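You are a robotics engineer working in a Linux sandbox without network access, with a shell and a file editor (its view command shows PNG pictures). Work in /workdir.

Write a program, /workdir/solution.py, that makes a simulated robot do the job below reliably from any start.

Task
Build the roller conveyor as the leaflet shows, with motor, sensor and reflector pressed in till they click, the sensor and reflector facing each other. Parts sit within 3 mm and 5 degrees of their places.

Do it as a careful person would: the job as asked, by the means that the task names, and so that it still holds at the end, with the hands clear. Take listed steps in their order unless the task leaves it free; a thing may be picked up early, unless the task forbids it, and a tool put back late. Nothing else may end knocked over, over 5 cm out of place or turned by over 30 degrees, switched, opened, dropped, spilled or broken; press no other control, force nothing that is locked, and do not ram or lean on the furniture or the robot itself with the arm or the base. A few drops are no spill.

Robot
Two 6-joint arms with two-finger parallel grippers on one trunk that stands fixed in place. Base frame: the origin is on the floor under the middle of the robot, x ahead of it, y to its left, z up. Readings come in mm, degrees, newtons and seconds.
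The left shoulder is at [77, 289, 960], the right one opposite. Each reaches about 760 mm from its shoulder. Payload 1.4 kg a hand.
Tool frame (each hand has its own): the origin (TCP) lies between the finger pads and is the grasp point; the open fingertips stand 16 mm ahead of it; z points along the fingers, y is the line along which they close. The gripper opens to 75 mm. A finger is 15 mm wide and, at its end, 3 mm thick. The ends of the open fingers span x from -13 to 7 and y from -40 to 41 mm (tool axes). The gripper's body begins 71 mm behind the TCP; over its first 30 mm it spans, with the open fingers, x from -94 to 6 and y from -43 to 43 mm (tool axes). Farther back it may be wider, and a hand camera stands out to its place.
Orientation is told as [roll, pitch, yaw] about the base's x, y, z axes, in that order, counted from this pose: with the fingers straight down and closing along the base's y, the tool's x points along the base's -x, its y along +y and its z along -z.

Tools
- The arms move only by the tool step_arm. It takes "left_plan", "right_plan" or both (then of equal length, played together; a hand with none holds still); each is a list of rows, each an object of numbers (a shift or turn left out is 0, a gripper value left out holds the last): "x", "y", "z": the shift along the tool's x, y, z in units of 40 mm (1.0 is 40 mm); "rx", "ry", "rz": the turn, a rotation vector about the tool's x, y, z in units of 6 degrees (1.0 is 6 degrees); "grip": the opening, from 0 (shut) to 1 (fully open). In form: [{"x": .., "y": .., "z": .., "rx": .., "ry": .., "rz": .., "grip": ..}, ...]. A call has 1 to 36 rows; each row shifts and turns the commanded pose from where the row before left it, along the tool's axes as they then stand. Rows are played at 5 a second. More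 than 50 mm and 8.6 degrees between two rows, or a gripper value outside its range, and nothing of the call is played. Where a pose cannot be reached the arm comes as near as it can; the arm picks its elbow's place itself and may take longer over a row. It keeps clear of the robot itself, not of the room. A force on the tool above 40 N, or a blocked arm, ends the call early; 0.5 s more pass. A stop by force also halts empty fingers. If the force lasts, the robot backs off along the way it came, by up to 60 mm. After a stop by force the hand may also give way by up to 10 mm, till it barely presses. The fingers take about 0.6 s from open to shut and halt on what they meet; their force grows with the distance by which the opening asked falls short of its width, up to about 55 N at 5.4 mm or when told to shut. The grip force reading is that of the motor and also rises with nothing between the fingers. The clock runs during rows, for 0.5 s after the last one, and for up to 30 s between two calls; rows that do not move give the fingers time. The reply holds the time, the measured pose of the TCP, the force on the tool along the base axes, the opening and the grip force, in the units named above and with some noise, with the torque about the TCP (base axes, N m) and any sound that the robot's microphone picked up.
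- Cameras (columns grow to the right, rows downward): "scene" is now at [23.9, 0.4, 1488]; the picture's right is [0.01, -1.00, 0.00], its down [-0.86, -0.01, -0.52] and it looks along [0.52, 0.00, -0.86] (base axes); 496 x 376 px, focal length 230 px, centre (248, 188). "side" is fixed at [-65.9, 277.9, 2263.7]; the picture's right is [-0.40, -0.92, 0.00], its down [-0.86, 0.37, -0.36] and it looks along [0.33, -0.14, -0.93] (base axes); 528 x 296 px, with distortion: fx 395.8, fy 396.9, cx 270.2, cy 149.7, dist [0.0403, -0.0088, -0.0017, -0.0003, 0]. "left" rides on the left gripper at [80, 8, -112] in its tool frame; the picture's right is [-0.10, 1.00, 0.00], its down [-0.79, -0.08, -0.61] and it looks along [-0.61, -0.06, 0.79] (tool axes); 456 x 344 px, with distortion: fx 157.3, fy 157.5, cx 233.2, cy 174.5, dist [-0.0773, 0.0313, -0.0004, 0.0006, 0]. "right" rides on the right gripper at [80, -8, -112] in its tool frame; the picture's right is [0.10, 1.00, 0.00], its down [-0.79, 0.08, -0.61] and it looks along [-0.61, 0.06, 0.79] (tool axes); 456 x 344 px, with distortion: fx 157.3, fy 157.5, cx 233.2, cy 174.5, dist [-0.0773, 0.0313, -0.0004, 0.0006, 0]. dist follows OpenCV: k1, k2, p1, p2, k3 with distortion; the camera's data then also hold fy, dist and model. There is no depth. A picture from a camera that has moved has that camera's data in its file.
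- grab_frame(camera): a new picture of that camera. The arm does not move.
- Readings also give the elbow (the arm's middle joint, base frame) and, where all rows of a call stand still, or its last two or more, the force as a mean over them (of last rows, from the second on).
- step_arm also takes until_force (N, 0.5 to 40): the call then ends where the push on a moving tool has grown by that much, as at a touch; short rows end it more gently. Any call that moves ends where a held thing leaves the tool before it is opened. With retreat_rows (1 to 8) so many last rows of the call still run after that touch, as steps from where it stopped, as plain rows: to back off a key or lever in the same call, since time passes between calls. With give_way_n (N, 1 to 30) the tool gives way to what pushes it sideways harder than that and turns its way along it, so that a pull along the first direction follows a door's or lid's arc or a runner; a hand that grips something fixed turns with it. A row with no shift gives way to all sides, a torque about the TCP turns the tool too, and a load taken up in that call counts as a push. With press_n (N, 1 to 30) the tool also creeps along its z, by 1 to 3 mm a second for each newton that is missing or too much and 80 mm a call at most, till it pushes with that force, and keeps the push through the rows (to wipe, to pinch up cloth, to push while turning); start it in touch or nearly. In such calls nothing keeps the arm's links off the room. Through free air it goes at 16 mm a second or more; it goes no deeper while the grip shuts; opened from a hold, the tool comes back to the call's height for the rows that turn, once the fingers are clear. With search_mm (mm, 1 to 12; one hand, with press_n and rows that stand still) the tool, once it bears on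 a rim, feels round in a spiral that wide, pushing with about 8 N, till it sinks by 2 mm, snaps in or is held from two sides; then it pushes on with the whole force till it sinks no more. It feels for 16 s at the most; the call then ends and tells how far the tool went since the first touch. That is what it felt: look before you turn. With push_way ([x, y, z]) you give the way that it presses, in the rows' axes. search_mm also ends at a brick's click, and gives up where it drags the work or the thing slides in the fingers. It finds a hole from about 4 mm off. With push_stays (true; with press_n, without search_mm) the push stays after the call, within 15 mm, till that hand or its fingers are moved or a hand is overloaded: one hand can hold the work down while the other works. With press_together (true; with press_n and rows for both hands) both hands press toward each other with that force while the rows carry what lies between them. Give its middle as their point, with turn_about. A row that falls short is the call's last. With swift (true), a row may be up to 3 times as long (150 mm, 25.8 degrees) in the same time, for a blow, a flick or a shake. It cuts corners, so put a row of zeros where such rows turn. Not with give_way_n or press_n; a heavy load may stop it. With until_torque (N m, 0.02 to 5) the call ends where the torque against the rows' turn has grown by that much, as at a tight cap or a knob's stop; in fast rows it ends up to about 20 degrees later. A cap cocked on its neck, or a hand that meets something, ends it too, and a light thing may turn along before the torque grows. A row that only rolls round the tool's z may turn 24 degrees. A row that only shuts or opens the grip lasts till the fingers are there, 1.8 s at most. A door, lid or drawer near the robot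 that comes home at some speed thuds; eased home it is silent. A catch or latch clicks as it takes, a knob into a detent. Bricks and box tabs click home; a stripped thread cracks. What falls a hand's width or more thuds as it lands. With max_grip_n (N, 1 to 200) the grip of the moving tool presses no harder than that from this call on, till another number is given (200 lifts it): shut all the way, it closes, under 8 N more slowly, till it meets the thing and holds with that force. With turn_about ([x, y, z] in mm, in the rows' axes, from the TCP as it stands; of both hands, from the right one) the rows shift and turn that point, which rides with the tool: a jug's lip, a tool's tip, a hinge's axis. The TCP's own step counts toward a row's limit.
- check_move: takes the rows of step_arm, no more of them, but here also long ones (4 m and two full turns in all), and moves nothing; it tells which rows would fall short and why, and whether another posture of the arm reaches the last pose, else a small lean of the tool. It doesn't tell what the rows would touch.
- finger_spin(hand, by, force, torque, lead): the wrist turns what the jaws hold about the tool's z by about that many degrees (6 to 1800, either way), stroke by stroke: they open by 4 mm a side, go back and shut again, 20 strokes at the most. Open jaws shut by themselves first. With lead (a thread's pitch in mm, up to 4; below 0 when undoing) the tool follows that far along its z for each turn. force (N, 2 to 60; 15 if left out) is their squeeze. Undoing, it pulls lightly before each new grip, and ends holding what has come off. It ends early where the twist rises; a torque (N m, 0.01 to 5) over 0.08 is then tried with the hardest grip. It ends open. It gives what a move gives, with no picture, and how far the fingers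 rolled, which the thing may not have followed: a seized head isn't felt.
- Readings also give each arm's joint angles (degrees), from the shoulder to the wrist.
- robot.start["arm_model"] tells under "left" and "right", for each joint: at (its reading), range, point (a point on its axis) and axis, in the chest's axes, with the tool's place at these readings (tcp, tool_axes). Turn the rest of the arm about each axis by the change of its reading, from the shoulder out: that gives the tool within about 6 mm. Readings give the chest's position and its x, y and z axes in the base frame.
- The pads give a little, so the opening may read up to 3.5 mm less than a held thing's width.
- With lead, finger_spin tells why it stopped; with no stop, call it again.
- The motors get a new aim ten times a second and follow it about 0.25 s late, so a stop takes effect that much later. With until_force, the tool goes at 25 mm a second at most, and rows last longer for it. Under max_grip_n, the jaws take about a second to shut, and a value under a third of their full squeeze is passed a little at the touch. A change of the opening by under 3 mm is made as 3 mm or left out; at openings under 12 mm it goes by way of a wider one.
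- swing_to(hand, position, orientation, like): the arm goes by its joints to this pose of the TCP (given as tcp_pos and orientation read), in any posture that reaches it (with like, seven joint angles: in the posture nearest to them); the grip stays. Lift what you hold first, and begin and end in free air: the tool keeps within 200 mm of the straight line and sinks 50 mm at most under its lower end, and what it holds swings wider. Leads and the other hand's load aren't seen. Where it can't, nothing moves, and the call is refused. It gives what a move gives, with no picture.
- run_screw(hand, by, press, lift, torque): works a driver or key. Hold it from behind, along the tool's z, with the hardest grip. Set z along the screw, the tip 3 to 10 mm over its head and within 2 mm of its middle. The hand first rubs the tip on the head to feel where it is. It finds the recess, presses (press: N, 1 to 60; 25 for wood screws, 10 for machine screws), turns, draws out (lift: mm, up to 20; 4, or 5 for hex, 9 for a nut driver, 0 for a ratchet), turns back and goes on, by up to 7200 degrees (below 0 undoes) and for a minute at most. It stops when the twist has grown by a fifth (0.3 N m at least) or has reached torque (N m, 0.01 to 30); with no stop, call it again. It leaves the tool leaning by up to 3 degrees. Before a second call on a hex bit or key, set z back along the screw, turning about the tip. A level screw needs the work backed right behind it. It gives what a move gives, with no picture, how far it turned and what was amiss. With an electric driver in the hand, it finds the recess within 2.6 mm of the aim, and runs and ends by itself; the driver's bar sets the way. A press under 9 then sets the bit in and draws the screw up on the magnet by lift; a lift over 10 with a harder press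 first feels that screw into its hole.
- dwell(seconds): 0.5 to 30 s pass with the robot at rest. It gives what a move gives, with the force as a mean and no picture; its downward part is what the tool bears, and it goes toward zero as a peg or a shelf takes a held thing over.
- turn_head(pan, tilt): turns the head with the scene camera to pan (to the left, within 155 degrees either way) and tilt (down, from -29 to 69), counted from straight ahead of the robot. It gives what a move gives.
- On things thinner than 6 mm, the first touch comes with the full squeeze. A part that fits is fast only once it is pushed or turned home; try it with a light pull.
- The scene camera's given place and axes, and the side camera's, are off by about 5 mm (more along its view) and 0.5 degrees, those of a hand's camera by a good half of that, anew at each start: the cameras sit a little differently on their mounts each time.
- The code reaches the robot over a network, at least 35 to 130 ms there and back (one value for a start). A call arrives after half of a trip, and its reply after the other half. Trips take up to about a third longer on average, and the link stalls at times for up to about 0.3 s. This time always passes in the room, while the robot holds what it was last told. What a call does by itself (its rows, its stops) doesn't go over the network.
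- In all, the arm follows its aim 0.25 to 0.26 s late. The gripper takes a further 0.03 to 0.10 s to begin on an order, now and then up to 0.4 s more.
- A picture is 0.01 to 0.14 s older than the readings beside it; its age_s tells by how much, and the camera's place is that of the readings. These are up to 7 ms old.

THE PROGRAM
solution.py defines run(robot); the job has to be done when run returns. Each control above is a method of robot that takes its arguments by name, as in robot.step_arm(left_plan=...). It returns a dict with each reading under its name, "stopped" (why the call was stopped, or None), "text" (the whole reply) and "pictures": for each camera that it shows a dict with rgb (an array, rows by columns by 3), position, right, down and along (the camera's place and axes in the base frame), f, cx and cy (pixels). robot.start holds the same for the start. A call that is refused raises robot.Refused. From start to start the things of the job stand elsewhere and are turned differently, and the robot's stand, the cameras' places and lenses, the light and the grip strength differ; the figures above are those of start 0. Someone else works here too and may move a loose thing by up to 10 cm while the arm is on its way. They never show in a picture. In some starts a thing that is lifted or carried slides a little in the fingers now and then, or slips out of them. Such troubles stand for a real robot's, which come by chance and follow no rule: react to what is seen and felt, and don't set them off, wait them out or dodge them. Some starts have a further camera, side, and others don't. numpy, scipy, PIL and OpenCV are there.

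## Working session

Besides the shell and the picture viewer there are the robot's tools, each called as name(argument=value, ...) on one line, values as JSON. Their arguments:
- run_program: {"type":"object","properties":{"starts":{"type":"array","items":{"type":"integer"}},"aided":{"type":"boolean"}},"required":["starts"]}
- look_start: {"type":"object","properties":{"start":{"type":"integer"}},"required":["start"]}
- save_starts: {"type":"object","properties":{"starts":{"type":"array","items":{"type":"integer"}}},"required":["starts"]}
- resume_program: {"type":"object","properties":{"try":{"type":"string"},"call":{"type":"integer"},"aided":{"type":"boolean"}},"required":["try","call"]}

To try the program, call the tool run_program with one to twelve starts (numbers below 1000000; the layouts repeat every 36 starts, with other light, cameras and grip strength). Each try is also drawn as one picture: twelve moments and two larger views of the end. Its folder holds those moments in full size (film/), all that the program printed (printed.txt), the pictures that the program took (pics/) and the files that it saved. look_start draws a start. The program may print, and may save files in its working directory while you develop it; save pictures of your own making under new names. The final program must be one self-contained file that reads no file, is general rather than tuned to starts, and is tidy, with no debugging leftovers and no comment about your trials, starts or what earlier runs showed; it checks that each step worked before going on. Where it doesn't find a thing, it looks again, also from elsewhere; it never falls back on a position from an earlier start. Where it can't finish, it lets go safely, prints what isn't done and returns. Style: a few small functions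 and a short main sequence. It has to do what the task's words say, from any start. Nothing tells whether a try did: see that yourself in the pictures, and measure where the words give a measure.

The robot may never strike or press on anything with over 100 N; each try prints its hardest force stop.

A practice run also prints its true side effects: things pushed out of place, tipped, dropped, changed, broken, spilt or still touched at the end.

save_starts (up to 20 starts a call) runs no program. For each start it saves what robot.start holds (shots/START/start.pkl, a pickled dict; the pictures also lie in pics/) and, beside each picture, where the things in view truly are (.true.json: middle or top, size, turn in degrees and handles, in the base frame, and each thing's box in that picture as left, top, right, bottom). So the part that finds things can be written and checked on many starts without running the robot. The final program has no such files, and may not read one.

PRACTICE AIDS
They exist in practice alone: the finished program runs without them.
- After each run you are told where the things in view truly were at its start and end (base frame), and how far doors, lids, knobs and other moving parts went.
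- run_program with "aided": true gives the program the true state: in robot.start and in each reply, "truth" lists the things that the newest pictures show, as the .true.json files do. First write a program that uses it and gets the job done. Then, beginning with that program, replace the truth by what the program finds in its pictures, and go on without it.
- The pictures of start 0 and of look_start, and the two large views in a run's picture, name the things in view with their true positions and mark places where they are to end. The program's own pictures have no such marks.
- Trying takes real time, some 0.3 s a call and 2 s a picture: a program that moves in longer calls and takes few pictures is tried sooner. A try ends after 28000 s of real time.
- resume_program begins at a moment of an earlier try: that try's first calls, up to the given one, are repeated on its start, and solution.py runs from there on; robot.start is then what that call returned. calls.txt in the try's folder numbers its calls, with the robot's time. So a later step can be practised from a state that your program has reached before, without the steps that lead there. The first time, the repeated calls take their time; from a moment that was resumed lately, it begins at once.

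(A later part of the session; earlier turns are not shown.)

```bash
cd /workdir; sed -n 1,330p src/p9_work.py
```

```text
# ---------------------------------------------------------------- handling the parts

Step = namedtuple('Step', 'kind seat entries tilt')      # entries: the heights over its seat at which a part may catch
STEPS = ([Step(MOTOR, flat(-80, 0, 0, 90), [4.6], 9)]
         + [Step(FRAME, flat(0, 46, 0, 0), [34, 12.6], 0), Step(FRAME, flat(0, -46, 0, 180), [12.6], 0)]
         + [Step(ROLLER if x > -80 else DRIVE_ROLLER, flat(x, 0, 45, 90), [24.3, 15], 8) for x in SLOTS]
         + [Step(RAIL, flat(0, y, 58.1, 0), [11.5], 0) for y in (46, -46)]
         + [Step(STOP, flat(106, 0, 26.3, 90), [32, 17], 8),
            Step(SENSOR, flat(40, -88, 0, 90), [12.2], 7), Step(REFLECTOR, flat(40, 88, 0, -90), [12.2], 7)])
HOVER = 50                               # the height over its seat at which a part is clear of all
CLICKING = MOTOR, *POSTS
ATTEMPTS = 4
AWKWARD = 24                             # a grasp that costs more is worth some preparation


def seats_of(cell, step):
    """The poses in which a part is at home. Those that rest on the frames follow the frames' play."""
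    seat = cell.bed.pose @ step.seat
    plays = [untwist(inv(seat) @ t.pose @ inv(cell.bed.pose @ t.seat) @ seat) for t in cell.assembly
             if t.kind is FRAME and step.seat[2, 3] > 0 and abs(t.seat[1, 3] - step.seat[1, 3]) < 50]
    if plays:
        seat = seat @ twist(np.mean(plays, 0) * [1, 1, 0, 0, 0, 1])
    rolls = LEANS if step.kind in ROLLERS else [0]
    return np.array([seat @ turn('z', 180 * half) @ turn('x', roll) for half in {0, step.kind.half_turn} for roll in rolls])


def plan_for(cell, part, step):
    return Plan(cell, part, seats_of(cell, step), step.entries[0] + 8)


def hover_over(arm, tool, least, opening, things):
    """Travel to the lowest pose over this one that leaves room all round."""
    poses = np.array([arm.over(tool, height) for height in np.linspace(least, 160, 5)])
    room = arm.room(arm.joints_for(poses), opening, things)
    arm.travel(poses[np.minimum(room, 12).argmax()], things, None if arm.load else opening)


def lower(arm, tool, height, bend=None):
    """Move straight to a height over a tool pose."""
    arm.glide([arm.over(tool, h) for h in np.linspace(arm.pose[2, 3] - tool[2, 3], height, 4)[1:]], bend)


def side_places(cell, part, wanted):
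    """Places on the table for a part that is in the way, and how much each would still be in the way of these parts."""
    places = free_places(part, cell.besides(part), cell.rim)
    apart = np.min([norm(places[:, :3, 3] - t.middle, axis=1) for t in wanted] + [np.full(len(places), 240)], 0)
    return places, (240 - apart) / 5


def make_room(cell, plan, take):
    """If a part is awkward to get at, see whether a neighbour had better be moved first. Return a part and its grasp."""
    options = [(take.cost, plan.part, take)]
    for other in cell.besides(plan.part, *cell.assembly):
        if take.cost > AWKWARD and other.kind in STOCK and other.kind.grips is not None and norm(other.middle - plan.part.middle) < 250:
            eased = plan.take(other).cost + 4 + 8 * (other.kind in POSTS)
            if eased < take.cost:
                places, cost = side_places(cell, other, [plan.part])
                after = put_costs(cell.arms, other.kind, places, cell.besides(other)) + cost[:, None, None]
                removal = best_take(cell.arms, other, after.min(0, initial=np.inf), cell.besides(other))
                options.append((eased + removal.cost / 2, other, removal))
    note('room', [o[0] for o in options], [o[1].kind.name for o in options])  #dbg
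    return min(options, key=lambda option: option[0])[1:]


def choose(cell, step):
    """Take a close look at the handiest part for a step, and plan what to grasp and how."""
    parts = cell.loose(step.kind)
    parts = [t for t in parts if lies_on(cell.bed, t.middle)] or parts
    seated = plan_for(cell, parts[0], step).seated
    takes = [best_take(cell.arms, t, np.minimum(seated, REGRASP + 3), cell.besides(t)) for t in parts]
    part, take = min(zip(parts, takes), key=lambda pair: pair[1].cost)
    cell.look_at(take.arm, part.spots(), 170 + part.kind.shape.radius / 2, (0, 35, -35)[cell.mishaps % 3], part)
    cell.complete(step.kind)
    if part not in cell.things:
        raise Trouble(f'the {part.kind.name} is not where it was')
    plan = plan_for(cell, part, step)
    part, take = make_room(cell, plan, plan.take())
    note('take', part.kind.name, take.cost, take.arm.side, take.grasp, take.opening)  #dbg
    if take.tool is None:
        raise Trouble(f'no way to grasp the {part.kind.name}')
    return part, take


def close_in(cell, arm, part, take):
    """Bring the open fingers round a part, looking as the hand comes down."""
    expected, planned = part.pose, inv(part.pose) @ take.tool
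    hover_over(arm, take.tool, 65, take.opening, cell.things)
    views = [cell.look(arm)]
    cell.refresh(views[0], part)
    if not part.sure or norm(apply(part.pose, part.kind.shape.corners) - apply(expected, part.kind.shape.corners), axis=1).max() > 22:
        raise Trouble(f'the {part.kind.name} is not where it was')
    for height in (30, 0):
        tool = part.pose @ planned
        lower(arm, tool, height)
        if gap(arm.pose, arm.over(tool, height))[0] > 22:
            raise Trouble(f'something is in the way to the {part.kind.name}')
        arm.settle(arm.over(tool, height), 2.2)
        views.append(cell.look(arm))
        for some in (views[-1:], views):
            found = fit(some, [part], shift(*part.middle), (3, 3, 2, 0.5, 0.5, 3), COARSE[2:], cell.besides(part), wary=len(some) > 1)
            note('close', height, found.quality, found.size, untwist(shift(*-part.middle) @ found.motion @ shift(*part.middle)), view=(views[-1], [part]) if len(some) == 1 else None)  #dbg
            if found.quality < 0.3:
                raise Trouble(f'the {part.kind.name} is not where it was')
        part.pose = found.motion @ part.pose
    if orient(views[-1], part, cell.besides(part)):
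        raise Trouble(f'the {part.kind.name} lies another way round')
    tool = part.pose @ planned
    arm.settle(tool, 2)
    return tool


def pick(cell, part, take):
    """Grasp a part, lift it, and see how it sits in the fingers."""
    arm, kind = cell.use(take.arm), part.kind
    part.failed.append(take.grasp)
    tool = close_in(cell, arm, part, take)
    for attempt in range(3):
        slack = untwist(inv(arm.pose) @ tool) * [1, 0, 1, 0, 1, 0]
        arm.grip(0)
        note('gripped', arm.width, kind.widths[take.grasp], arm.miss(tool, tool[:3, 3]))  #dbg
        if -5 < arm.width - kind.widths[take.grasp] < 2:
            break
        arm.grip(take.opening)
        if attempt or norm(untwist(inv(tool) @ part.pose @ kind.grips[take.grasp])[3:]) < 0.1:
            arm.dip(-3, tool[:3, 3])
    else:
        raise Trouble(f'the {kind.name} is not in the fingers as it should be')
    arm.grasp = part.failed.pop()
    cell.things.remove(part)
    arm.load, arm.hold = part, twist(slack) @ inv(kind.grips[take.grasp])
    arm.rise(45)
    sight_load(arm, [cell.look(arm)], cell.things, 1.5)
    return arm


def refit(views, part, starts, frame, leeway, others):
    """Fit a part from several poses, the likeliest first. Leave it in the best, and return that fit's quality."""
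    options = []
    for part.pose in starts:
        found = fit(views, [part], frame, leeway, COARSE[1:] + FINE[-1:], others, wary=True)
        part.pose = found.motion @ part.pose
        support = np.mean([colour_support(view, part, others) for view in views])
        options.append((found.quality + support - 0.09 * bool(options), found.quality, part.pose))
    _, quality, part.pose = max(options, key=lambda option: option[0])
    part.option = int(np.argmax([o[0] for o in options]))  #dbg
    return quality


def sight_load(arm, views, others, sideways, tool=None):
    """Measure how the part sits between the pads, where it may have slid down or swung round."""
    tool, part = arm.pose if tool is None else tool, arm.load
    frame = tool @ shift(z=PAD) @ turn('y', np.degrees(np.arctan2(-tool[2, 0], -tool[2, 2])))
    local, radius = inv(frame) @ tool @ arm.hold, part.kind.shape.radius
    slides = [*shift(z=np.arange(0, min(np.ptp(apply(local, part.kind.shape.corners)[:, 2]) / 2.5, 25), 4)),
              *turn('y', np.array([-450, 450]) / radius), *[shift(x) for x in (-10, 10, -20, 20) if abs(x) < radius / 5]]
    quality = refit(views, part, frame @ slides @ local, frame, (sideways, 0.7, 3, 0.7, 3, 0.7), others)
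    note('load', quality, part.option, untwist(inv(frame) @ part.pose @ inv(local)), arm.width, view=(views[0], [part]))  #dbg
    if quality < 0.25:
        raise Trouble(f'the {part.kind.name} does not show in the fingers')
    arm.hold = inv(tool) @ part.pose


def release(arm):
    arm.relax()
    arm.grip(opened(arm.width + 1.5, 4))
    arm.rise(50)


def let_go(cell, arm):
    cell.things.append(arm.load)
    arm.load = None
    release(arm)


def set_down(cell, arm, place):
    """Lower the held part onto the table till it touches, and let go."""
    hover_over(arm, place @ inv(arm.hold), 35, arm.width, cell.things)
    sight_load(arm, [cell.look(arm)], cell.things, 0.3)
    tool = place @ inv(arm.hold)
    lower(arm, tool, 6)
    arm.settle(shift(z=5) @ tool, 2, (40, 40, 50))
    for depth in (2, 6, 10):
        lower(arm, tool, -depth, 0)
        note('down', depth, arm.miss(tool, tool[:3, 3]))  #dbg
        if arm.pose[2, 3] > tool[2, 3] - depth + 3:
            break
    arm.load.pose = rested(arm.load.kind, place, [])
    let_go(cell, arm)


def putting(cell, arm, places):
    """The cost of letting go at these poses of the held part, or a little above them if the fingers stand out under it."""
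    return np.min([effort(arm, shift(z=3 + drop) @ places @ inv(arm.hold), opened(arm.width, 4), cell.things, 0) + 2 * drop
                   for drop in (0, 6, 13)], 0)


def put_aside(cell, arm, wanted=()):
    """Set the held part down where it is not in the way of the wanted ones."""
    places, cost = side_places(cell, arm.load, wanted)
    cost += putting(cell, arm, places)
    if not np.isfinite(cost).any():
        raise Trouble(f'no way to put the {arm.load.kind.name} down')
    set_down(cell, cell.use(arm), places[cost.argmin()])


def hand_over(cell, arm, plan):
    """Pass the held part to the other hand, which comes at it along its fingers."""
    part, other = arm.load, arm.partner
    pose, grasp = plan.meeting(arm)
    arm.travel(pose @ inv(arm.hold), cell.things)
    part.pose, grip = arm.held, part.kind.grips[grasp]
    other.travel(part.pose @ grip @ shift(z=-60), cell.things + [part], 50)
    for back in (25, 0):
        view = cell.look(other)
        quality = refit([view], part, [part.pose, *part.pose @ turn('x', [-10, 10])], part.pose @ grip, (6, 6, 6, 3, 3, 3), cell.things)
        note('offered', quality, untwist(inv(arm.held) @ part.pose), view=(view, [part]))  #dbg
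        if quality < 0.25:
            raise Trouble(f'the {part.kind.name} does not show in the fingers')
        other.glide([part.pose @ grip @ shift(z=-back)])
        other.settle(part.pose @ grip @ shift(z=-back), 2.5)
    other.grip(0)
    note('taken', other.width)  #dbg
    if abs(other.width - part.kind.widths[grasp]) > 3:
        giver, other, opening = other, arm, 50
    else:
        giver, opening = arm, opened(arm.width, 12)
        other.load, other.grasp, other.hold, arm.load = part, grasp, inv(grip), None
    giver.grip(opening)
    giver.glide(giver.pose @ shift(z=-np.array([20, 40, 60])))
    sight_load(cell.use(other), [cell.look(other)], cell.things, 4)


def watch(cell, arm, seat, slant):
    """Bring the other arm's camera to see the held part over its seat from the side. Return the arms that see it."""
    tools = shift(z=np.array([30, 10, 80])) @ seat @ inv(arm.hold)
    postures = [arm.joints, *np.where(np.isnan(arm.chain.solve(tools)), arm.joints, arm.chain.solve(tools))]
    part = Thing(arm.load.kind, tools[0] @ arm.hold)
    sight, things = part.middle - (tools[0] @ arm.mount)[:3, 3], [*cell.things, Thing(part.kind, arm.held)]
    for margin in (40, 20):
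        pose, cost = viewpoint(arm.partner, part.spots(24), 215, things + [arm.body(postures, margin)],
                               cell.things + [arm.body(postures[1:2])], slant=slant, across=sight / norm(sight))
        eye = part.middle - (pose @ arm.partner.mount)[:3, 3]  #dbg
        note('watch', cost, norm(eye), np.degrees(np.arccos(eye @ sight / norm(eye) / norm(sight))))  #dbg
        with contextlib.suppress(Trouble):
            if np.isfinite(cost):
                arm.partner.travel(pose, things, 75)
                return [arm, arm.partner]
    return [arm]


def sight_assembly(cell, arm, part):
    """A view that is set right by the assembly in it, and the motion from the arm's world to the true one."""
    view, assembly = cell.look(arm), cell.assembly
    found = fit([view], assembly, shift(*part.middle), (4, 4, 4, 1, 1, 1), COARSE[1:], [part, *cell.besides(part, *assembly)])
    note('view', found.quality, found.size, untwist(shift(*-part.middle) @ found.motion @ shift(*part.middle)))  #dbg
    if found.quality < 0.4:
        raise Trouble('the bed is not where it was')
    view.pose = inv(found.motion) @ view.pose
    return view, inv(found.motion)


def measure_play(cell, views, part):
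    """Find how the frames stand and lean within the play of their pins."""
    for frame in [t for t in cell.assembly if t.kind is FRAME]:
        frame.pose = seat = cell.bed.pose @ frame.seat
        frame.pose = fit(views, [frame], seat, (1, 1, 0.1, 1, 0.1, 0.5), FINE, [part, *cell.besides(part, frame)]).motion @ seat


class Fitting:
    """Puts the part that an arm holds into one of a step's seats."""

    def __init__(self, cell, arm, step, index):
        self.cell, self.arm, self.step, self.index = cell, arm, step, index
        self.part, self.seat, self.arms = arm.load, seats_of(cell, step)[index], [arm]
        self.attempt, arm.clicked = 0, False

    def locate(self):
        """Measure where the seat lies for this arm."""
        self.part.pose = self.arm.held
        view, motion = sight_assembly(self.cell, self.arm, self.part)
        self.seat = inv(motion) @ seats_of(self.cell, self.step)[self.index]
        note('bed', self.offset(), view=(view, [Thing(self.part.kind, motion @ self.arm.held)] + self.cell.assembly))  #dbg
        return view, motion

    def views(self):
        view, motion = self.locate()
        return [view] + [sight_assembly(self.cell, other, self.part)[0] for other in self.arms[1:]], motion

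    def sight(self):
        """Measure the seat, and with both cameras the part in the fingers."""
        views, motion = self.views()
        measure_play(self.cell, views, self.part)
        sight_load(self.arm, views, self.cell.things, 3 if len(views) > 1 else 0.3, motion @ self.arm.pose)
        self.seat = inv(motion) @ seats_of(self.cell, self.step)[self.index]
        note('both', self.offset(), view=(views[-1], [self.part] + self.cell.assembly))  #dbg

    def offset(self):  #dbg
        return untwist(inv(self.seat) @ self.arm.held)  #dbg
  #dbg
    def heights(self):
        """How far the part's corners are above their places."""
        corners = self.part.kind.shape.corners
        return apply(self.arm.held, corners)[:, 2] - apply(self.seat, corners)[:, 2]

    def dip(self, offset, entry, room):
        """Hold the part at an offset with some room over an entry, so that the shoulder alone swings it in, and do that."""
        arm, length = self.arm, self.part.kind.shape.corners[:, 0].max()
        for round_ in range(8):
            goal = shift(z=entry) @ self.seat @ offset
            joints, point = arm.joints_for(goal @ inv(arm.hold)), goal[:3, 3]
            way = arm.chain.levers(joints, point)[1, :3]
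            over = arm.chain.pose(joints + SHOULDER * np.degrees(room / way[2]))
            if gap(arm.pose, over)[0] > 10:
                lower(arm, over, 0)
            elif not arm.nudge(over, point, 0.7 + 0.1 * round_, np.maximum(np.array([0.25, 0.25, 0.6]) * length, 15), way):
                break
            (self.sight if self.attempt % 2 and round_ == 0 else self.locate)()
        note('aimed', arm.miss(over, point), way / way[2], round_)  #dbg
        arm.dip(self.heights().mean() - entry + 6, point)
        note('dipped', entry, self.offset())  #dbg

    def passed(self, entry):
        return self.heights().max() < entry - 2.5

    def easiest(self, offsets, entry, gains=0):
        """Which of some offsets over an entry suits the arm best; on later tries, the next best."""
        tools = shift(z=entry) @ self.seat @ offsets @ inv(self.arm.hold)
        cost = effort(self.arm, tools, self.arm.width, self.cell.things, 0) - gains
```

```bash
cd /workdir; sed -n 330,660p src/p9_work.py
```

```text
        cost = effort(self.arm, tools, self.arm.width, self.cell.things, 0) - gains
        note('easiest', cost)  #dbg
        return np.argsort(cost)[self.part.tries % max(1, (cost < cost.min() + 12).sum())]

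    def lean_in(self, entry):
        """Dip one end of the part between the frames, slide it up to the frame at that end, and level it."""
        arm, roll, ends = self.arm, inv(flat(*self.seat[:3, 3], yaw_of(self.seat))) @ self.seat, np.array([[1], [-1]])
        offsets = inv(roll) @ shift(ends * [-4, 3.3, 2]) @ turn('y', ends * [1, 1, 0] * self.step.tilt) @ roll
        start, *onward = offsets[self.easiest(offsets[:, 0], entry)]
        self.dip(start, entry + 6, 8)
        for offset, height in zip(onward, (entry - 1, entry - 8)):
            arm.glide([shift(z=height) @ self.seat @ offset @ inv(arm.hold)], 0, 0.5)
            note('leant', self.offset())  #dbg
        if not self.passed(entry - 1):
            arm.dip(5, self.seat[:3, 3])

    def drop_in(self):
        """Lower the part into its seat, on later tries a little aside."""
        arm, entries, turns = self.arm, self.step.entries, self.part.tries
        aside = np.array([np.cos(2.4 * turns), np.sin(2.4 * turns)]) * 0.7 * np.sqrt(turns // 2)
        for above, entry in zip([99] + entries, entries):
            if self.step.tilt and entry == entries[0]:
                self.lean_in(entry)
                self.locate()
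                along = (inv(self.seat) @ arm.held)[0, 3]
                aside[0] = along - np.clip(along, -1, 1)
            elif not self.passed(entry):
                self.dip(shift(*aside), entry, min(above - entry - 4, 8))
                self.locate()
            if not self.passed(entry):
                arm.rub(4)
                self.locate()
                note('rubbed', entry, self.offset())  #dbg
            if not self.passed(entry):
                return False
        for force in (3, 3, 6, 8):
            if force == 3 or self.heights().mean() > 2.5:
                arm.push(arm.pressing((0, 0, -force)))
        self.centre()
        felt = self.heights()
        self.sight()
        heights = np.maximum(felt, self.heights())
        note('seated', felt.mean(), felt.max(), self.heights().mean(), self.heights().max())  #dbg
        return heights.mean() < 0.4 * entries[-1] and heights.max() < 0.6 * entries[-1]

    def centre(self):
        """Shift the seated part to the middle of its play. A frame that leans under it is stood up that way."""
        arm, home = self.arm, self.cell.bed.pose @ self.step.seat
        for round_ in range(4):
            views, motion = self.views()
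            self.part.pose = home @ shift(*(inv(home) @ motion @ arm.held)[:2, 3])
            found = fit(views, [self.part], home, (3, 1, 0.5, 0.1, 0.3, 0.5), FINE, self.cell.things)
            off = (inv(home) @ found.motion @ self.part.pose)[:2, 3]
            note('centre', (inv(home) @ self.part.pose)[:2, 3], off, found.quality)  #dbg
            off *= np.abs(off) > (1.2, 2.2)
            if round_ == 3 or not off.any():
                return
            arm.relax()
            arm.nudge(shift(*[0, 0, 0.5] - home[:3, :2] @ off) @ arm.pose, home[:3, 3], 0, (30, 30, 30))

    def slide_in(self):
        """Set the part's foot down with a corner in its socket, slide it into that corner, and stand it up."""
        arm, entry, corners = self.arm, self.step.entries[0], np.array([45, 135, 225, 315])
        offsets = turn('z', corners) @ shift(-6.5 if self.part.kind is MOTOR else -4) @ turn('y', self.step.tilt) @ turn('z', -corners)
        ways = (self.seat @ turn('z', corners))[:, :3, 0]
        best = self.easiest(offsets, entry, ways @ (self.seat[:3, 3] - arm.chain.base) / 125)
        self.dip(offsets[best], entry, 8)
        self.slide(ways[best])
        if norm(self.aside()) > 7:
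            return False
        upright = untwist(inv(arm.held) @ shift(*arm.held[:3, 3] - self.seat[:3, 3]) @ self.seat)
        arm.glide([arm.held @ twist(share * upright) @ inv(arm.hold) for share in (0.33, 0.67, 1)],
                  arm.pressing(ways[best] - [0, 0, 3]), 0.8)
        note('upright', self.offset())  #dbg
        arm.push(arm.pressing((0, 0, -4)))
        self.locate()
        if self.heights().mean() > 0.6 * entry:
            arm.rub(4)
            self.locate()
        note('sunk', self.heights().min(), self.heights().max())  #dbg
        return self.heights().mean() < 2.5 + 0.3 * entry + self.attempt / 2 and norm(self.aside()) < 7

    def aside(self):
        return (self.arm.held - self.seat)[:3, 3] * [1, 1, 0]

    def slide(self, way):
        """Slide the tilted part on the rim, towards the corner that lies this way, till it sinks."""
        arm, height = self.arm, self.heights().mean()
        for force in (1, 2, 3):
            heading = (3 * way - self.aside()) / norm(3 * way - self.aside())
            arm.glide([shift(*heading * mm) @ arm.pose for mm in (2, 4, 6)], arm.pressing(force * heading - [0, 0, 2.5]))
            note('slid', force, self.offset())  #dbg
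            if self.aside() @ way > (-1.5 if self.heights().mean() < height - 2 else 1.5):
                return

    def press(self, point, *forces):
        """Press down with a point that rides with the tool, ever harder, till there is a click."""
        self.arms = [self.cell.use(self.arm)]
        for force in forces:
            with contextlib.suppress(Trouble):
                if not self.arm.clicked:
                    self.arm.push(self.arm.bend(np.array([0, 0, -force]), point))
                    note('press', force, self.offset())  #dbg

    def poke(self):
        """Press on the top of the part, which has been let go, with the shut fingers."""
        arm, tips = self.arm, np.array([1, 0, 16.0])
        top = (self.seat @ shift(z=self.part.kind.shape.corners[:, 2].max()))[:3, 3]
        tool = shift(*top - (arm.pose @ shift(*tips))[:3, 3]) @ arm.pose
        arm.grip(0)
        lower(arm, tool, 9)
        arm.settle(shift(z=8) @ tool, 1.5)
        arm.dip(9, top)
        self.press(tips, 15, 21, 27)
        arm.relax()
        arm.rise(45)

    def insert(self):
        """Get the part in. Where it stays on a rim, lift it, look anew and try again."""
        arm = self.arm
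        hover_over(arm, self.seat @ inv(arm.hold), HOVER, arm.width, self.cell.things)
        for self.attempt in range(ATTEMPTS):
            self.arms = watch(self.cell, arm, self.seat, (50, 20, 70)[self.attempt % 3])
            self.sight()
            if self.slide_in() if self.part.kind in CLICKING else self.drop_in():
                return
            self.part.tries += 1
            arm.relax()
            arm.rise(HOVER - self.heights().mean())
        self.part.failed.append(arm.grasp)
        raise Trouble(f'the {self.part.kind.name} does not go in')

    def check(self):
        """Measure the part that has been let go against the bed, and count it as fitted if it is at home."""
        cell, part, lift = self.cell, self.part, self.step.entries[-1]
        part.pose = seat = seats_of(cell, self.step)[0]
        part.seat, views = inv(cell.bed.pose) @ seat, []
        for arm in self.arms:
            with contextlib.suppress(Trouble):
                views.append(sight_assembly(cell, arm, part)[0])
        slope = np.degrees(lift / part.kind.shape.corners[:, 0].max()) / 2
        starts = [seat, *shift(z=lift / 2) @ seat @ turn('y', [-slope, slope])]
        quality = refit(views, part, starts, seat, (2, 2, 2, 2, 2, 2), cell.besides(part)) if views else 1
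        part.fitted = self.arm.clicked if part.kind in CLICKING else quality > 0.3 and distance(part.kind, part.pose, seat) < 7
        note('check', part.fitted, quality, getattr(part, 'option', 0), untwist(inv(seat) @ part.pose), view=(views[-1], [part] + cell.assembly) if views else None)  #dbg
        if part.fitted:
            part.pose = seat


def deliver(cell, arm, step):
    """Take the held part to its seat, or to a place on the table from which a better grasp leads there."""
    part, plan = arm.load, plan_for(cell, arm.load, step)
    direct = plan.seating(arm, inv(arm.hold), opened(arm.width, 4), 0) + 5 * part.failed.count(arm.grasp)
    cell.use(arm)
    if direct.min() > REGRASP:
        places, onward, _ = plan.detours
        indirect = onward + putting(cell, arm, places)
        note('detour', direct.min(), indirect.min(initial=999))  #dbg
        if (indirect < direct.min()).any():
            part.failed.append(arm.grasp)
            return set_down(cell, arm, places[indirect.argmin()])
    if np.isinf(direct.min()) and part.kind.falls:
        return hand_over(cell, arm, plan)
    if np.isinf(direct.min()):
        raise Trouble(f'no way to put the {part.kind.name} down')
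    fitting = Fitting(cell, arm, step, direct.argmin())
    part.failed.append(arm.grasp)
    fitting.insert()
    if part.kind in CLICKING:
        fitting.press(arm.hold[:3, 3], 12, 18)
    let_go(cell, arm)
    if part.kind in CLICKING and not arm.clicked:
        fitting.poke()
    fitting.check()


def take_hold(cell, take, thing):
    """Shut the fingers on a thing of the assembly. Return where that arm found the grasp."""
    arm = cell.use(take.arm)
    hover_over(arm, take.tool, 45, take.opening, cell.things)
    for height in (20, 0):
        tool = inv(sight_assembly(cell, arm, thing)[1]) @ take.tool
        lower(arm, tool, height)
        arm.settle(arm.over(tool, height), 2)
    arm.grip(0)
    return tool


def sight_slots(cell, parts):
    """Measure from near by how far some parts that lie in the frames' slots have slid to a side."""
    points, axis = np.concatenate([t.spots() for t in parts]), cell.bed.pose[:3, 1]
    options = [(*viewpoint(arm, points, 165, cell.things, cell.besides(*parts), across=axis), arm) for arm in cell.arms]
    pose, cost, arm = min(options, key=lambda option: option[1] + 2 * option[2].parked)
    if np.isfinite(cost):
        cell.use(arm).travel(pose, cell.things, 75)
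        view = sight_assembly(cell, arm, parts[-1])[0]
        for part in parts:
            part.pose = fit([view], [part], part.pose, (9, 0.5, 0.3, 0.1, 0.2, 0.3), COARSE[3:], cell.besides(part)).motion @ part.pose
    offsets = [(t.middle - cell.bed.middle) @ axis for t in parts]
    note('slots', cost, offsets, view=(view, [parts[-1]] + cell.assembly) if np.isfinite(cost) else None)  #dbg
    return np.array(offsets)


def true_up(cell, kinds):
    """Shift the fitted parts of these kinds that lie too far to a side back to the middle."""
    parts = [t for t in cell.assembly if t.kind in kinds]
    for _ in range(4):
        offsets = sight_slots(cell, parts)
        part, offset = max(zip(parts, offsets), key=lambda pair: abs(pair[1]))
        if abs(offset) < 1.9:
            return
        take = best_take(cell.arms, part, (0, 0), cell.besides(part), give(LEANS if part.kind in ROLLERS else [0]))
        note('true', offset, take.cost, take.arm.side, take.grasp, take.opening)  #dbg
        if take.cost > AWKWARD:
            return
        arm, back = take.arm, shift(*-offset * cell.bed.pose[:3, 1])
        take_hold(cell, take, part)
        arm.relax()
        goal = shift(z=0.5) @ back @ sight_assembly(cell, arm, part)[1] @ arm.pose
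        for within in (0, 0.9, 1.2):
            arm.nudge(inv(sight_assembly(cell, arm, part)[1]) @ goal, part.middle, within, (30, 30, 30))
        part.pose = back @ part.pose
        release(arm)


def draw_nearer(cell, step):
    """If a seat lies at the end of the arms' reach, drag the bed a little nearer by one of its sockets."""
    bed, ways = cell.bed, shift(*np.r_[[(0, 0)], circle(0, 0, 28, 12)].T)
    tools = ways[:, None, None] @ seats_of(cell, step)[:, None] @ step.kind.grips
    cost = np.min([np.minimum(strain(arm.chain, arm.chain.solve(tools)) + step.kind.costs, 40)
                   + norm(tools[..., :3, 3] - arm.chain.base, axis=-1) / 200 for arm in cell.arms], (0, 2, 3))
    cost[1:][clearance(moved(ways[1:] @ bed.pose, BED.balls), cell.besides(*cell.assembly), 0) < 15] = np.inf
    if cost[0] < 7 or cost.argmin() == 0:
        return
    way = ways[cost.argmin(), :3, 3]
    crosswise = 20 * (1 + (bed.pose @ BED.grips)[:, :3, 2] @ way / norm(way))      # the wrist bends under such a pull
    take = best_take(cell.arms, bed, (crosswise, crosswise), cell.besides(bed))
    note('draw', cost, take.cost, way)  #dbg
    if take.tool is not None:
        arm, tool = take.arm, take_hold(cell, take, bed)
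        for force in range(0, 22, 3):
            if abs(arm.width - BED.widths[0]) < 4 and (arm.pose - tool)[:3, 3] @ way < 0.8 * way @ way:
                arm.glide([shift(*way) @ tool], arm.bend(force * (0.8 * way / norm(way) + [0, 0, 0.6]), np.zeros(3)))
                note('drawn', force, arm.width, (arm.pose - tool)[:3, 3])  #dbg
        release(arm)
        cell.follow_bed()


def recover(cell):
    """After a mishap: get the hands up, keep in them only what is really there, and see where the bed is."""
    for arm in cell.arms:
        if arm.load:
            arm.load.pose = arm.held
        if arm.pose[2, 3] < TABLE + 130:
            arm.bias, arm.lost = np.zeros(6), True
            arm.relax()
            if not arm.load and arm.width < 70:
                arm.grip(opened(arm.width, 5))
            arm.rise(60)
        if arm.load:
            arm.grip(0)
        if arm.load and arm.width < 1.5:
            cell.lose(arm.load)
            arm.load = None
    cell.follow_bed()
    cell.shaken = False


def advance(cell, step):
    """Get a part for this step, unless a hand holds one, and take it one stage on."""
    arm = next((arm for arm in cell.arms if arm.load), None)
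    if not arm:
        cell.complete(step.kind)
        draw_nearer(cell, step)
        arm = pick(cell, *choose(cell, step))
    if arm.load.kind is step.kind:
        deliver(cell, arm, step)
    else:
        put_aside(cell, arm, cell.loose(step.kind))


def install(cell, step):
    """Work at a step, and over its mishaps, till its part is in its place."""
    goal = len(cell.assembly) + 1
    for _ in range(14):
        try:
            if cell.shaken:
                recover(cell)
            if len(cell.assembly) < goal:
                advance(cell, step)
            if len(cell.assembly) == goal:
                for kinds in ROLLERS, [STOP]:
                    if step.kind in kinds:
                        true_up(cell, kinds)
                return
        except Trouble as trouble:
            print('trying again:', trouble)
            note('TROUBLE', trouble)  #dbg
            cell.mishaps, cell.shaken = cell.mishaps + 1, True
    if len(cell.assembly) < goal:
        raise Trouble(f'the {step.kind.name} is not in its place')


def put_away(cell):
    """Set down whatever is still in a hand, and park the arms."""
    for arm in [arm for arm in cell.arms if arm.load] * 3:
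        with contextlib.suppress(Trouble):
            recover(cell)
            if arm.load:
                put_aside(cell, arm)
    for arm in cell.arms * 2:
        with contextlib.suppress(Trouble):
            cell.use(arm)


def run(robot):
    cell = Cell(robot)
    try:
        get_to_know(cell)
        for step in STEPS:
            install(cell, step)
        print('the conveyor is built')
    except Trouble as trouble:
        print('not finished:', trouble)
    put_away(cell)
```

```bash
cd /workdir; cat src/p8_cell.py; sed -n 1,230p src/p6_hand.py
```

```text
# ---------------------------------------------------------------- keeping track of the table

STOCK = {BED: 1, LEAFLET: 1, RAIL: 2, CRADLE: 1, STAND: 1, STOP: 1, SENSOR: 1, REFLECTOR: 1, FRAME: 2,
         DRIVE_ROLLER: 1, ROLLER: 4, MOTOR: 1}


AROUND = np.array([[-130], [130]])       # how far from its old place a thing is looked for first


class Cell:
    """The arms, and all that is known to lie on the table."""

    def __init__(self, robot):
        self.robot, self.rim, self.mishaps, self.shaken = robot, None, 0, False
        self.arms = [Arm(robot, side) for side in ('left', 'right')]
        self.arms[0].partner, self.arms[1].partner = self.arms[::-1]
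        self.things, self.lost = [Thing(MOUNT, MOUNT_POSE)], []
        self.put_off = set()      # kinds that have been searched for in vain, and are not needed yet

    @property
    def bed(self):
        return next(t for t in self.things if t.kind is BED)

    @property
    def assembly(self):
        return [t for t in self.things if t.kind is BED or t.fitted]

    def besides(self, *things):
        return [t for t in self.things if t not in things]

    def loose(self, kind):
        return [t for t in self.things if t.kind is kind and not t.fitted]

    def lacking(self):
        return [kind for kind in STOCK if kind not in self.put_off and sum(t.kind is kind for t in self.things) < STOCK[kind]]

    def lose(self, thing):
        self.things, self.lost = self.besides(thing), self.lost + [thing] * (self.mishaps > 0)
        self.put_off.discard(thing.kind)

    def nearest(self, point):
        return self.arms[int(point[1] < 0)]

    def use(self, arm=None):
        """Park every arm but this one."""
        for other in self.arms:
            if other is not arm and not other.parked:
                other.travel(other.rest_pose(), self.things)
        return arm

    def look(self, arm):
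        view = arm.look()
        balance(view, arm.table)
        return view

    def look_at(self, arm, points, distance, swivel=0, part=None):
        """Look at some points with this arm or else the other, and measure what shows. Return the view, if there is one."""
        for arm in arm, arm.partner:
            pose, cost = viewpoint(arm, points, distance, self.things, self.besides(part), swivel)
            if np.isfinite(cost):
                self.use(arm).travel(pose, self.things, 75)
                view = self.look(arm)
                self.refresh(view, part)
                return view

    def overview(self, pan=0):
        self.use()
        self.robot.turn_head(pan=pan, tilt=60)
        view = View(self.robot.grab_frame(camera='scene')['pictures']['scene'])
        balance(view, table_colour([view]))
        self.rim = table_rim(view) if self.rim is None else self.rim
        return view

    def gather(self, views, demands, kinds=STOCK, refuted=()):
        """Add the lacking things that the views show, the clearest first. Return where others might lie."""
        hunches = {}
        for demand, kind in itertools.product(demands, kinds):
            while kind in self.lacking():
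                others = self.things + [t for t in refuted if t.kind is kind]
                thing, score = hunches[kind] = find(views, kind, WORK_AREA, self.rim, others)
                note('find', kind.name, demand, score, thing.middle, truth=thing)  #dbg
                if score < demand:
                    break
                self.things.append(thing)
        return [thing.middle for thing, score in hunches.values() if 0.35 < score < demands[-1]]

    def blind_spots(self, views):
        """Points over the free table, the one that the views have shown least first."""
        points = grid(WORK_AREA + [(40, 80), (-60, -80)], 15, TABLE + 15).reshape(-1, 3)
        points = points[clearance(np.c_[points, np.zeros(len(points))][:, None], rivals(ROLLER, self.things), 0) > 10]
        seen = sum(unhidden(v, points, self.things) * (v.f[0] / norm(points - v.pose[:3, 3], axis=1)) ** 2 for v in views)
        near = np.exp(-(norm(points[:, None, :2] - points[None, :, :2], axis=2) / 30) ** 2)
        return points[np.argsort(-near @ (1 / (seen + 0.03)))]

    def confirm(self, thing):
        """Look at a thing from up to three sides, and strike it out if it does not show. Return the views."""
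        views = []
        for swivel in (0, 40, -40):
            if thing in self.things and not thing.sure:
                views += filter(None, [self.look_at(self.nearest(thing.middle), thing.spots(), 270, swivel, thing)])
                note('spot', thing.middle, thing.kind.name, len(views))  #dbg
        if views and not thing.sure and thing in self.things:
            self.lose(thing)
        thing.belief = 1
        return views

    def seek(self, kind, spot):
        """Look from several sides for a part that has fallen near a spot."""
        arm, points = self.nearest(spot), np.c_[circle(*spot[:2], 70, 8), np.full(8, TABLE + 40)]
        views = list(filter(None, [self.look_at(arm, points, 260, swivel) for swivel in (-55, 0, 55)]))
        for view in views:
            view.grounds = ['table', 'slate']
        thing, score = find_fallen(views, kind, spot[:2] + AROUND, self.rim, self.things) if views else (None, 0)
        note('seek', kind.name, score, truth=thing, seek=(views, kind, spot, self))  #dbg
        if score > 0.55:
            thing.belief = 1
            self.things.append(thing)

    def complete(self, wanted):
        """Search the table, from ever new viewpoints, till every thing has been found and seen from near by."""
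        views, tried, hunches, refuted = [], [], [], []
        if not self.loose(wanted):
            self.put_off.discard(wanted)
        while len(tried) < 24:
            while self.lost:
                thing = self.lost.pop()
                if thing.kind in self.lacking():
                    self.seek(thing.kind, thing.middle)
            if self.lacking() and not views:
                views = [self.overview()]
                hunches = self.gather(views, (0.8, 0.65), refuted=refuted)
            unsure = max((t for t in self.things if not t.sure), key=lambda t: t.pose[1, 3], default=None)
            if unsure:
                spot, fresh = unsure.middle, self.confirm(unsure)
                refuted += [unsure] * (unsure not in self.things)
            elif not self.lacking():
                break
            else:
                spot = next(p for p in [*hunches, *self.blind_spots(views)] if all(norm(p - other) > 70 for other in tried))
                points = spot + np.c_[circle(0, 0, 25, 8), np.zeros(8)]
                fresh = list(filter(None, [self.look_at(self.nearest(spot), points, 270, (0, 40, -40)[len(tried) % 3])]))
                note('spot', spot, None, len(fresh))  #dbg
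            tried.append(spot)
            if views and fresh:
                views += fresh
                hunches = self.gather([views[0], views[-1]], (0.7, 0.55), refuted=refuted)
        for kind in set(self.lacking()) - set(HOLDERS):
            self.seek(kind, self.bed.middle)
        self.put_off.update(self.lacking())
        if not self.loose(wanted):
            raise Trouble(f'no {wanted.name} is to be found')

    def refresh(self, view, part):
        """Measure a part, and the things that a view shows well. Those that have gone are looked for nearby."""
        for thing in sorted(self.besides(*self.assembly), key=lambda t: t is not part):
            kind, others = thing.kind, self.besides(thing)
            shown = unhidden(view, apply(thing.pose, kind.shape.points[::4]), others).mean()
            far = norm(thing.middle - view.pose[:3, 3]) > 300 + kind.shape.radius
            if thing is not part and (kind in (MOUNT, LEAFLET) or far or shown < 0.7):
                continue
            found, score = (scan if thing is part else examine)(view, kind, thing.pose, others)
            if score < 0.6:
                nearby = find([view], kind, thing.middle[:2] + AROUND, self.rim, others)
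                found, score = nearby if nearby[1] > max(score + 0.15, 0.6) else (found, score)
            note('refresh', kind.name, shown, score, distance(kind, thing.pose, found.pose), truth=found)  #dbg
            if distance(kind, thing.pose, found.pose) > 20:
                thing.votes = 0.0
            thing.belief = 1 if score > (0.42 if kind is FRAME else 0.58) else thing.belief - 3.3 * max(0.4 - score, 0)
            thing.pose = found.pose if score > 0.4 else thing.pose
            if thing is part and score < 0.25:
                self.lose(thing)
            elif thing is part and score > 0.4:
                orient(view, part, others)

    def follow_bed(self):
        """If the bed has been moved, move all that is fitted along with it and return True."""
        view, assembly, before = self.overview(), self.assembly, self.bed.pose
        found, score = find([view], BED, before[:2, 3] + AROUND, self.rim, self.besides(*assembly))
        note('follow', score, distance(BED, before, found.pose), truth=found)  #dbg
        if score < 0.55 or distance(BED, before, found.pose) < 7:
            return False
        for thing in assembly:
            thing.pose = found.pose @ inv(before) @ thing.pose
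        return True


def get_to_know(cell):
    """Find the things from above, calibrate both arms on the bed, and search for what is still lacking."""
    for arm in cell.arms:
        arm.swing(arm.model.solve(arm.rest_pose()))
    for pan in (0, 15, -15):
        if set(cell.lacking()) & {BED, LEAFLET, SENSOR, REFLECTOR}:
            view = cell.overview(pan)
            cell.gather([view], (0.5,), (BED, LEAFLET))
            cell.gather([view], (0.8, 0.65))
    if set(cell.lacking()) & {BED, LEAFLET}:
        raise Trouble('the bed and the leaflet are not both in sight')
    for _ in range(3):
        learnt = [learn_arm(cell.use(arm), cell.bed, cell.things) for arm in cell.arms]
        cell.things[0].pose = cell.arms[0].chain.place @ inv(cell.arms[0].model.place) @ MOUNT_POSE
        if not cell.follow_bed() and all(learnt):
            return
    raise Trouble("the hands' cameras do not find the bed")


# ---------------------------------------------------------------- an arm with its camera

def finger_edges(opening):
    """Points on the fingers' outlines, in the tool's frame."""
    rows = []
    for a, b, count in (((4.9, 2.9, 16), (5.3, 7.7, -11.3), 6), ((5.3, 7.7, -11.3), (5.4, 22.9, -48), 10),
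                        ((-12.2, -0.14, 8.8), (-49, 1.9, -32), 12)):
        for side in (1, -1):
            ends = (np.array([a, b]) + [0, opening / 2, 0]) * [1, side, 1]
            step = (ends[1] - ends[0]) / count
            rows += [np.r_[ends[0] + (k + 0.5) * step, step / norm(step), norm(step), 1] for k in range(count)]
    rows = np.array(rows)
    return Edges(rows[:, :3], rows[:, 3:6], rows[:, 6], rows[:, 7])


SHOULDER, WRIST = np.eye(6)[[1, 5]]
SCATTER = np.array([0.08, 0.15, 0.18, 0.14, 0.08, 0.08])     # degrees by which a joint misses a small move


class Arm(Drive):
    """An arm whose readings are corrected by what its camera has seen. Poses and joints here are the true ones."""

    def __init__(self, robot, side):
        super().__init__(robot, side)
        self.chain = Chain(robot.start, side)
        self.mount = inv(self.model.pose(self.reading)) @ camera_pose(robot.start['pictures'][side])
        self.errors = np.zeros(24)    # joint offsets, their sag under the arm's weight, camera's and base's misplacement
        self.table = None            # the table's colour to this camera
        self.load = None             # the thing in the hand
        self.grasp = None            # which of its grasps that is
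        self.hold = None             # its pose in the tool's frame
        self.partner = None          # the other arm

    def true_joints(self, q, errors=None):
        errors = self.errors if errors is None else errors
        weight = self.model.levers(q, (self.model.pose(q) @ shift(-40, 0, -90))[..., :3, 3])[..., 2]
        return q + errors[:6] + errors[6:12] * weight / 400

    def camera(self, q, errors=None):
        errors = self.errors if errors is None else errors
        base = self.model.place @ twist(errors[18:]) @ inv(self.model.place)
        return base @ self.model.pose(self.true_joints(q, errors)) @ twist(errors[12:18]) @ self.mount

    def as_read(self, joints):
        q = joints - self.errors[:6]
        return q + joints - self.true_joints(q)

    @property
    def joints(self):
        return self.true_joints(self.q)

    @property
    def pose(self):
        return self.chain.pose(self.joints)

    @property
    def held(self):
        return self.pose @ self.hold

    def balls(self, postures):
        return arm_balls(self.chain, np.array(postures), np.full(len(postures), self.width + 2))

    def room(self, postures, opening, things):
        """The least gap to the things in each posture."""
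        openings = np.full(len(postures), opening)
        return np.minimum(clearance(arm_balls(self.chain, postures, openings), things),
                          np.maximum(off_mount(self, postures, openings) - 3, 0.5))

    def body(self, postures, margin=0):
        """The room that this arm takes up in some postures, as a thing for the other arm to keep clear of."""
        upper = moved(self.chain.frames(postures[0])[1], np.array([(0, 0, z, 55.0) for z in (90, 180, 264)]))
        balls = np.r_[upper, self.balls(postures)[:, np.r_[:BULKY, BULKY:115:4]].reshape(-1, 4)]
        return Thing(Bulk(np.c_[balls[:, :3], 0 * balls[:, :3], balls[:, 3] + margin]), np.eye(4))

    def look(self):
        """A view from the hand's camera, with both hands masked out."""
        view = View(self.robot.grab_frame(camera=self.side)['pictures'][self.side])
        q = self.model.solve(view.pose @ inv(self.mount))
        self.accept(q if np.abs(q - self.reading).max() < 3 else self.reading)
        view.q, view.opening, view.pose = self.q, self.width, self.camera(self.q)
        for side in (1, -1):
            finger = [(x, side * (self.width / 2 + y), z) for z, back, thick in [(16, -6, 3)] + FINGER[3:] + [(-58, -94, 26)]
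                      for x in (back, 5.5) for y in (0, thick)]
            view.outline(apply(self.pose, np.array(finger)), view.mask, grow=1)
        view.outline(apply(self.pose, box('black', (-94, 8), 46, (-101, -55)).corners), view.mask)
        view.cover(self.partner.balls([self.partner.joints])[0])
        return view

    def joints_for(self, poses):
        joints = self.chain.solve(np.array(poses))
        if np.isnan(joints).any():
            raise Trouble(f'the {self.side} arm does not reach')
        return joints

    def glide(self, poses, bend=None, pace=3):
        """Move the tool through these poses, by so many degrees a row at most. In quick turns the wrist falls behind."""
        self.follow(self.as_read(np.array(paced([self.joints, *self.joints_for(poses)], pace))), bend=bend)

    def pressing(self, force):
        """The bend of the joints that makes the held part push with this force."""
        return self.bend(np.array(force, float), self.hold[:3, 3])

    def miss(self, goal, point):
        """The twist, about a point, that is still wanting to a pose."""
        return untwist(shift(*-point) @ goal @ inv(self.pose) @ shift(*point))

    def nudge(self, goal, point, within, arms, way=(0, 0, 1)):
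        """Move the tool towards a pose, as judged at a point, with those joints that are worth their scatter.

        Turns count with the arms as levers; a miss along the way on which the tool will come down counts little.
        Return False if it is near enough already."""
        scale = np.diag([1, 1, 0.5 if way[2] == 1 else 0.2, *arms])
        scale[:2, 2] = -np.divide(way[:2], way[2])
        levers, miss = scale @ self.chain.levers(self.joints, point).T * np.pi / 180, scale @ self.miss(goal, point)
        if norm(miss) < within:
            return False
        options = []
        for used in np.array(list(itertools.product((0, 1), repeat=6))[1:]):
            step = np.linalg.lstsq(levers * used, miss, rcond=None)[0]
            options.append((norm(levers @ step - miss) ** 2 + norm(levers * used * SCATTER) ** 2, step))
        self.follow(paced([self.q, self.q + min(options, key=lambda option: option[0])[1]], 3))
        note('nudge', miss[:3], miss[3:], list(min(options, key=lambda option: option[0])[1]))  #dbg
        return True

    def settle(self, goal, within, arms=(20, 20, 20)):
        for round_ in range(5):
            self.nudge(goal, goal[:3, 3], within * max(1, round_ - 1), arms)

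    def rub(self, force):
        """Press the held part down while a growing sideways force circles round, so that it finds its way in."""
        angles, sizes = np.arange(30) * 0.63, np.r_[np.linspace(1, 2.6, 27), 1.5, 0.5, 0]
        self.push(*[self.pressing((size * np.cos(a), size * np.sin(a), -force)) + WRIST * size * np.sin(1.5 * a) / 3
                    for a, size in zip(angles, sizes)])

    def dip(self, depth, point):
        """Lower a point on the tool by the shoulder alone. The other joints stay stuck, so the way is exact."""
        angle = np.degrees(-depth / self.chain.levers(self.joints, point)[1, 2])
        self.follow(np.linspace(self.q, self.q + SHOULDER * angle, 5)[1:], bend=0)

    def over(self, tool, height):
        """The pose at a height over a tool pose, drawn in if need be."""
        return self.chain.pose(self.raised(self.joints_for(tool), tool[2, 3] + height)[-1]) if height > 0 else shift(z=height) @ tool

    def rise(self, height, opening=None):
        path = self.raised(self.joints, self.pose[2, 3] + height)
        self.follow(self.as_read(np.array(paced(path, 3))), opening)
        if self.lost:
            self.swing(self.q)

    def raised(self, joints, height):
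        """Postures that lift the tool straight up to a height, drawn in as far as the arm's length asks."""
        T, path = self.chain.pose(joints), [joints]
        inward = self.chain.base[:2] - T[:2, 3]
        pulls = np.outer(np.arange(0, 200, 3), inward / norm(inward)).T
        for rise in np.linspace(0, height - T[2, 3], max(0, int(np.ceil((height - T[2, 3]) / 35))) + 1)[1:]:
            options = self.chain.solve(shift(*pulls, rise) @ T)
            path += list(np.clip(options[options[:, 2] > min(joints[2] + rise / 10, -54)][:1], self.chain.low + 4, self.chain.high - 4))
        return path

    def tucked(self, joints):
        T = shift(*self.chain.base[:2], 0) @ turn('z', joints[0]) @ flat(340, 0, TABLE + 250, joints[5] * -1) @ DOWN
        return self.chain.solve(T)

    def route(self, goal, things):
        """The lowest way to these joints on which the arm and its load keep clear of all things."""
        options = [(height, ()) for height in (0, 90, 140, 190, 250)] + [(250, tucks) for tucks in ((0,), (1,), (0, 1))]
        best, partner = (-np.inf, None), self.partner.body([self.partner.joints], 15)
        for height, tucks in options:
            up, down = self.raised(self.joints, TABLE + height), self.raised(goal, TABLE + height)[::-1]
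            corners = [up[-1]] + [self.tucked((self.joints, goal)[i]) for i in tucks] + [down[0]]
            across = np.concatenate([np.linspace(a, b, int(np.abs(b - a).max() / 1.5) + 2)
                                     for a, b in zip(corners, corners[1:])])
            room = np.minimum(self.room(across, self.width + 2, things),
                              clearance(self.balls([*up, *across[::2], *down]), [partner], 0).min())
            if self.load:
                room = np.minimum(room, clearance(moved(self.chain.pose(across) @ self.hold, self.load.kind.balls), things))
            if room.min() > best[0]:
                best = room.min(), paced(up, 5) + paced(corners) + paced(down, 5)
            if room.min() > 35:
                break
        if best[0] < 0:
            raise Trouble(f'no clear way for the {self.side} arm')
        return best[1]

    def travel(self, pose, things, opening=None):
        self.bias = self.bias * (0.2 if gap(self.pose, pose)[0] > 200 else 1)
        self.follow(self.as_read(np.array(self.route(self.joints_for(pose), things))), opening)
        if self.lost or not self.load and self.room([self.joints], self.width, things) > 30:
            self.swing(self.q)

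    def rest_pose(self):
        side = np.sign(self.chain.base[1])
        return flat(200, 560 * side, 980, 60 * side) @ DOWN

    @property
    def parked(self):
        return gap(self.pose, self.rest_pose())[0] < 40


def viewpoint(arm, points, distance, things, screens, swivel=0, slant=20, safety=25, across=None):
    """A clear and easy tool pose from which the camera sees some points past the screens, and its cost.

    The view is to come from a side (swivel), or else to cross another line of sight."""
    target = points.mean(0)
    heading = np.degrees(np.arctan2(*(target - arm.chain.base)[1::-1]))
    yaw, pitch, aim, scale = (v.ravel() for v in np.meshgrid(range(-90, 91, 15), range(-56, 33, 8), (2, 12, 22), (1, 1.2, 1.5, 1.9)))
    eye = shift(*arm.mount[:3, 3]) @ turn('y', -aim) @ shift(z=distance * scale)
    poses = shift(*target) @ turn('z', heading + yaw) @ turn('y', pitch) @ DOWN @ shift(*-eye[:, :3, 3].T)
    eyes = (poses @ arm.mount)[:, :3, 3]
    if across is None:
        cost = ((aim - pitch - slant) / 15) ** 2 + ((yaw - swivel) / 35) ** 2 + 10 * (scale - 1)
    else:
        cost = ((aim - pitch - slant) / 25) ** 2 + 12 * ((eyes - target) @ across / (distance * scale)) ** 2 + 5 * (scale - 1)
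    cost += ((aim - 14) / 15) ** 2 + strain(arm.chain, arm.chain.solve(poses))
    best = np.inf, 0
    for some in np.split(np.argsort(cost), range(200, len(cost), 200)):
        if cost[some[0]] < best[0]:
            total = cost[some] + effort(arm, poses[some], 75, things, safety) + 12 * screened(eyes[some], points, screens)
            best = min(best, (total.min(), some[total.argmin()]))
    return poses[best[1]], best[0]


# ---------------------------------------------------------------- calibration on the bed

ERROR_MEANS = np.r_[np.zeros(7), -0.25, -0.2, -0.6, -1.2, np.zeros(9), -3, 0, -0.014, 0]
ERROR_SPREADS = np.r_[1.5, 0.8, 0.8, 2.5, 2.5, 2.5, 0.01, 0.2, 0.25, 0.3, 0.8, 0.01,
                      3, 3, 3, 0.004, 0.004, 0.004, 11, 9, 3, 0.006, 0.006, 1e-4]

Sighting = namedtuple('Sighting', 'q relative root')     # joints as read, the bed from the camera, and its weight
```

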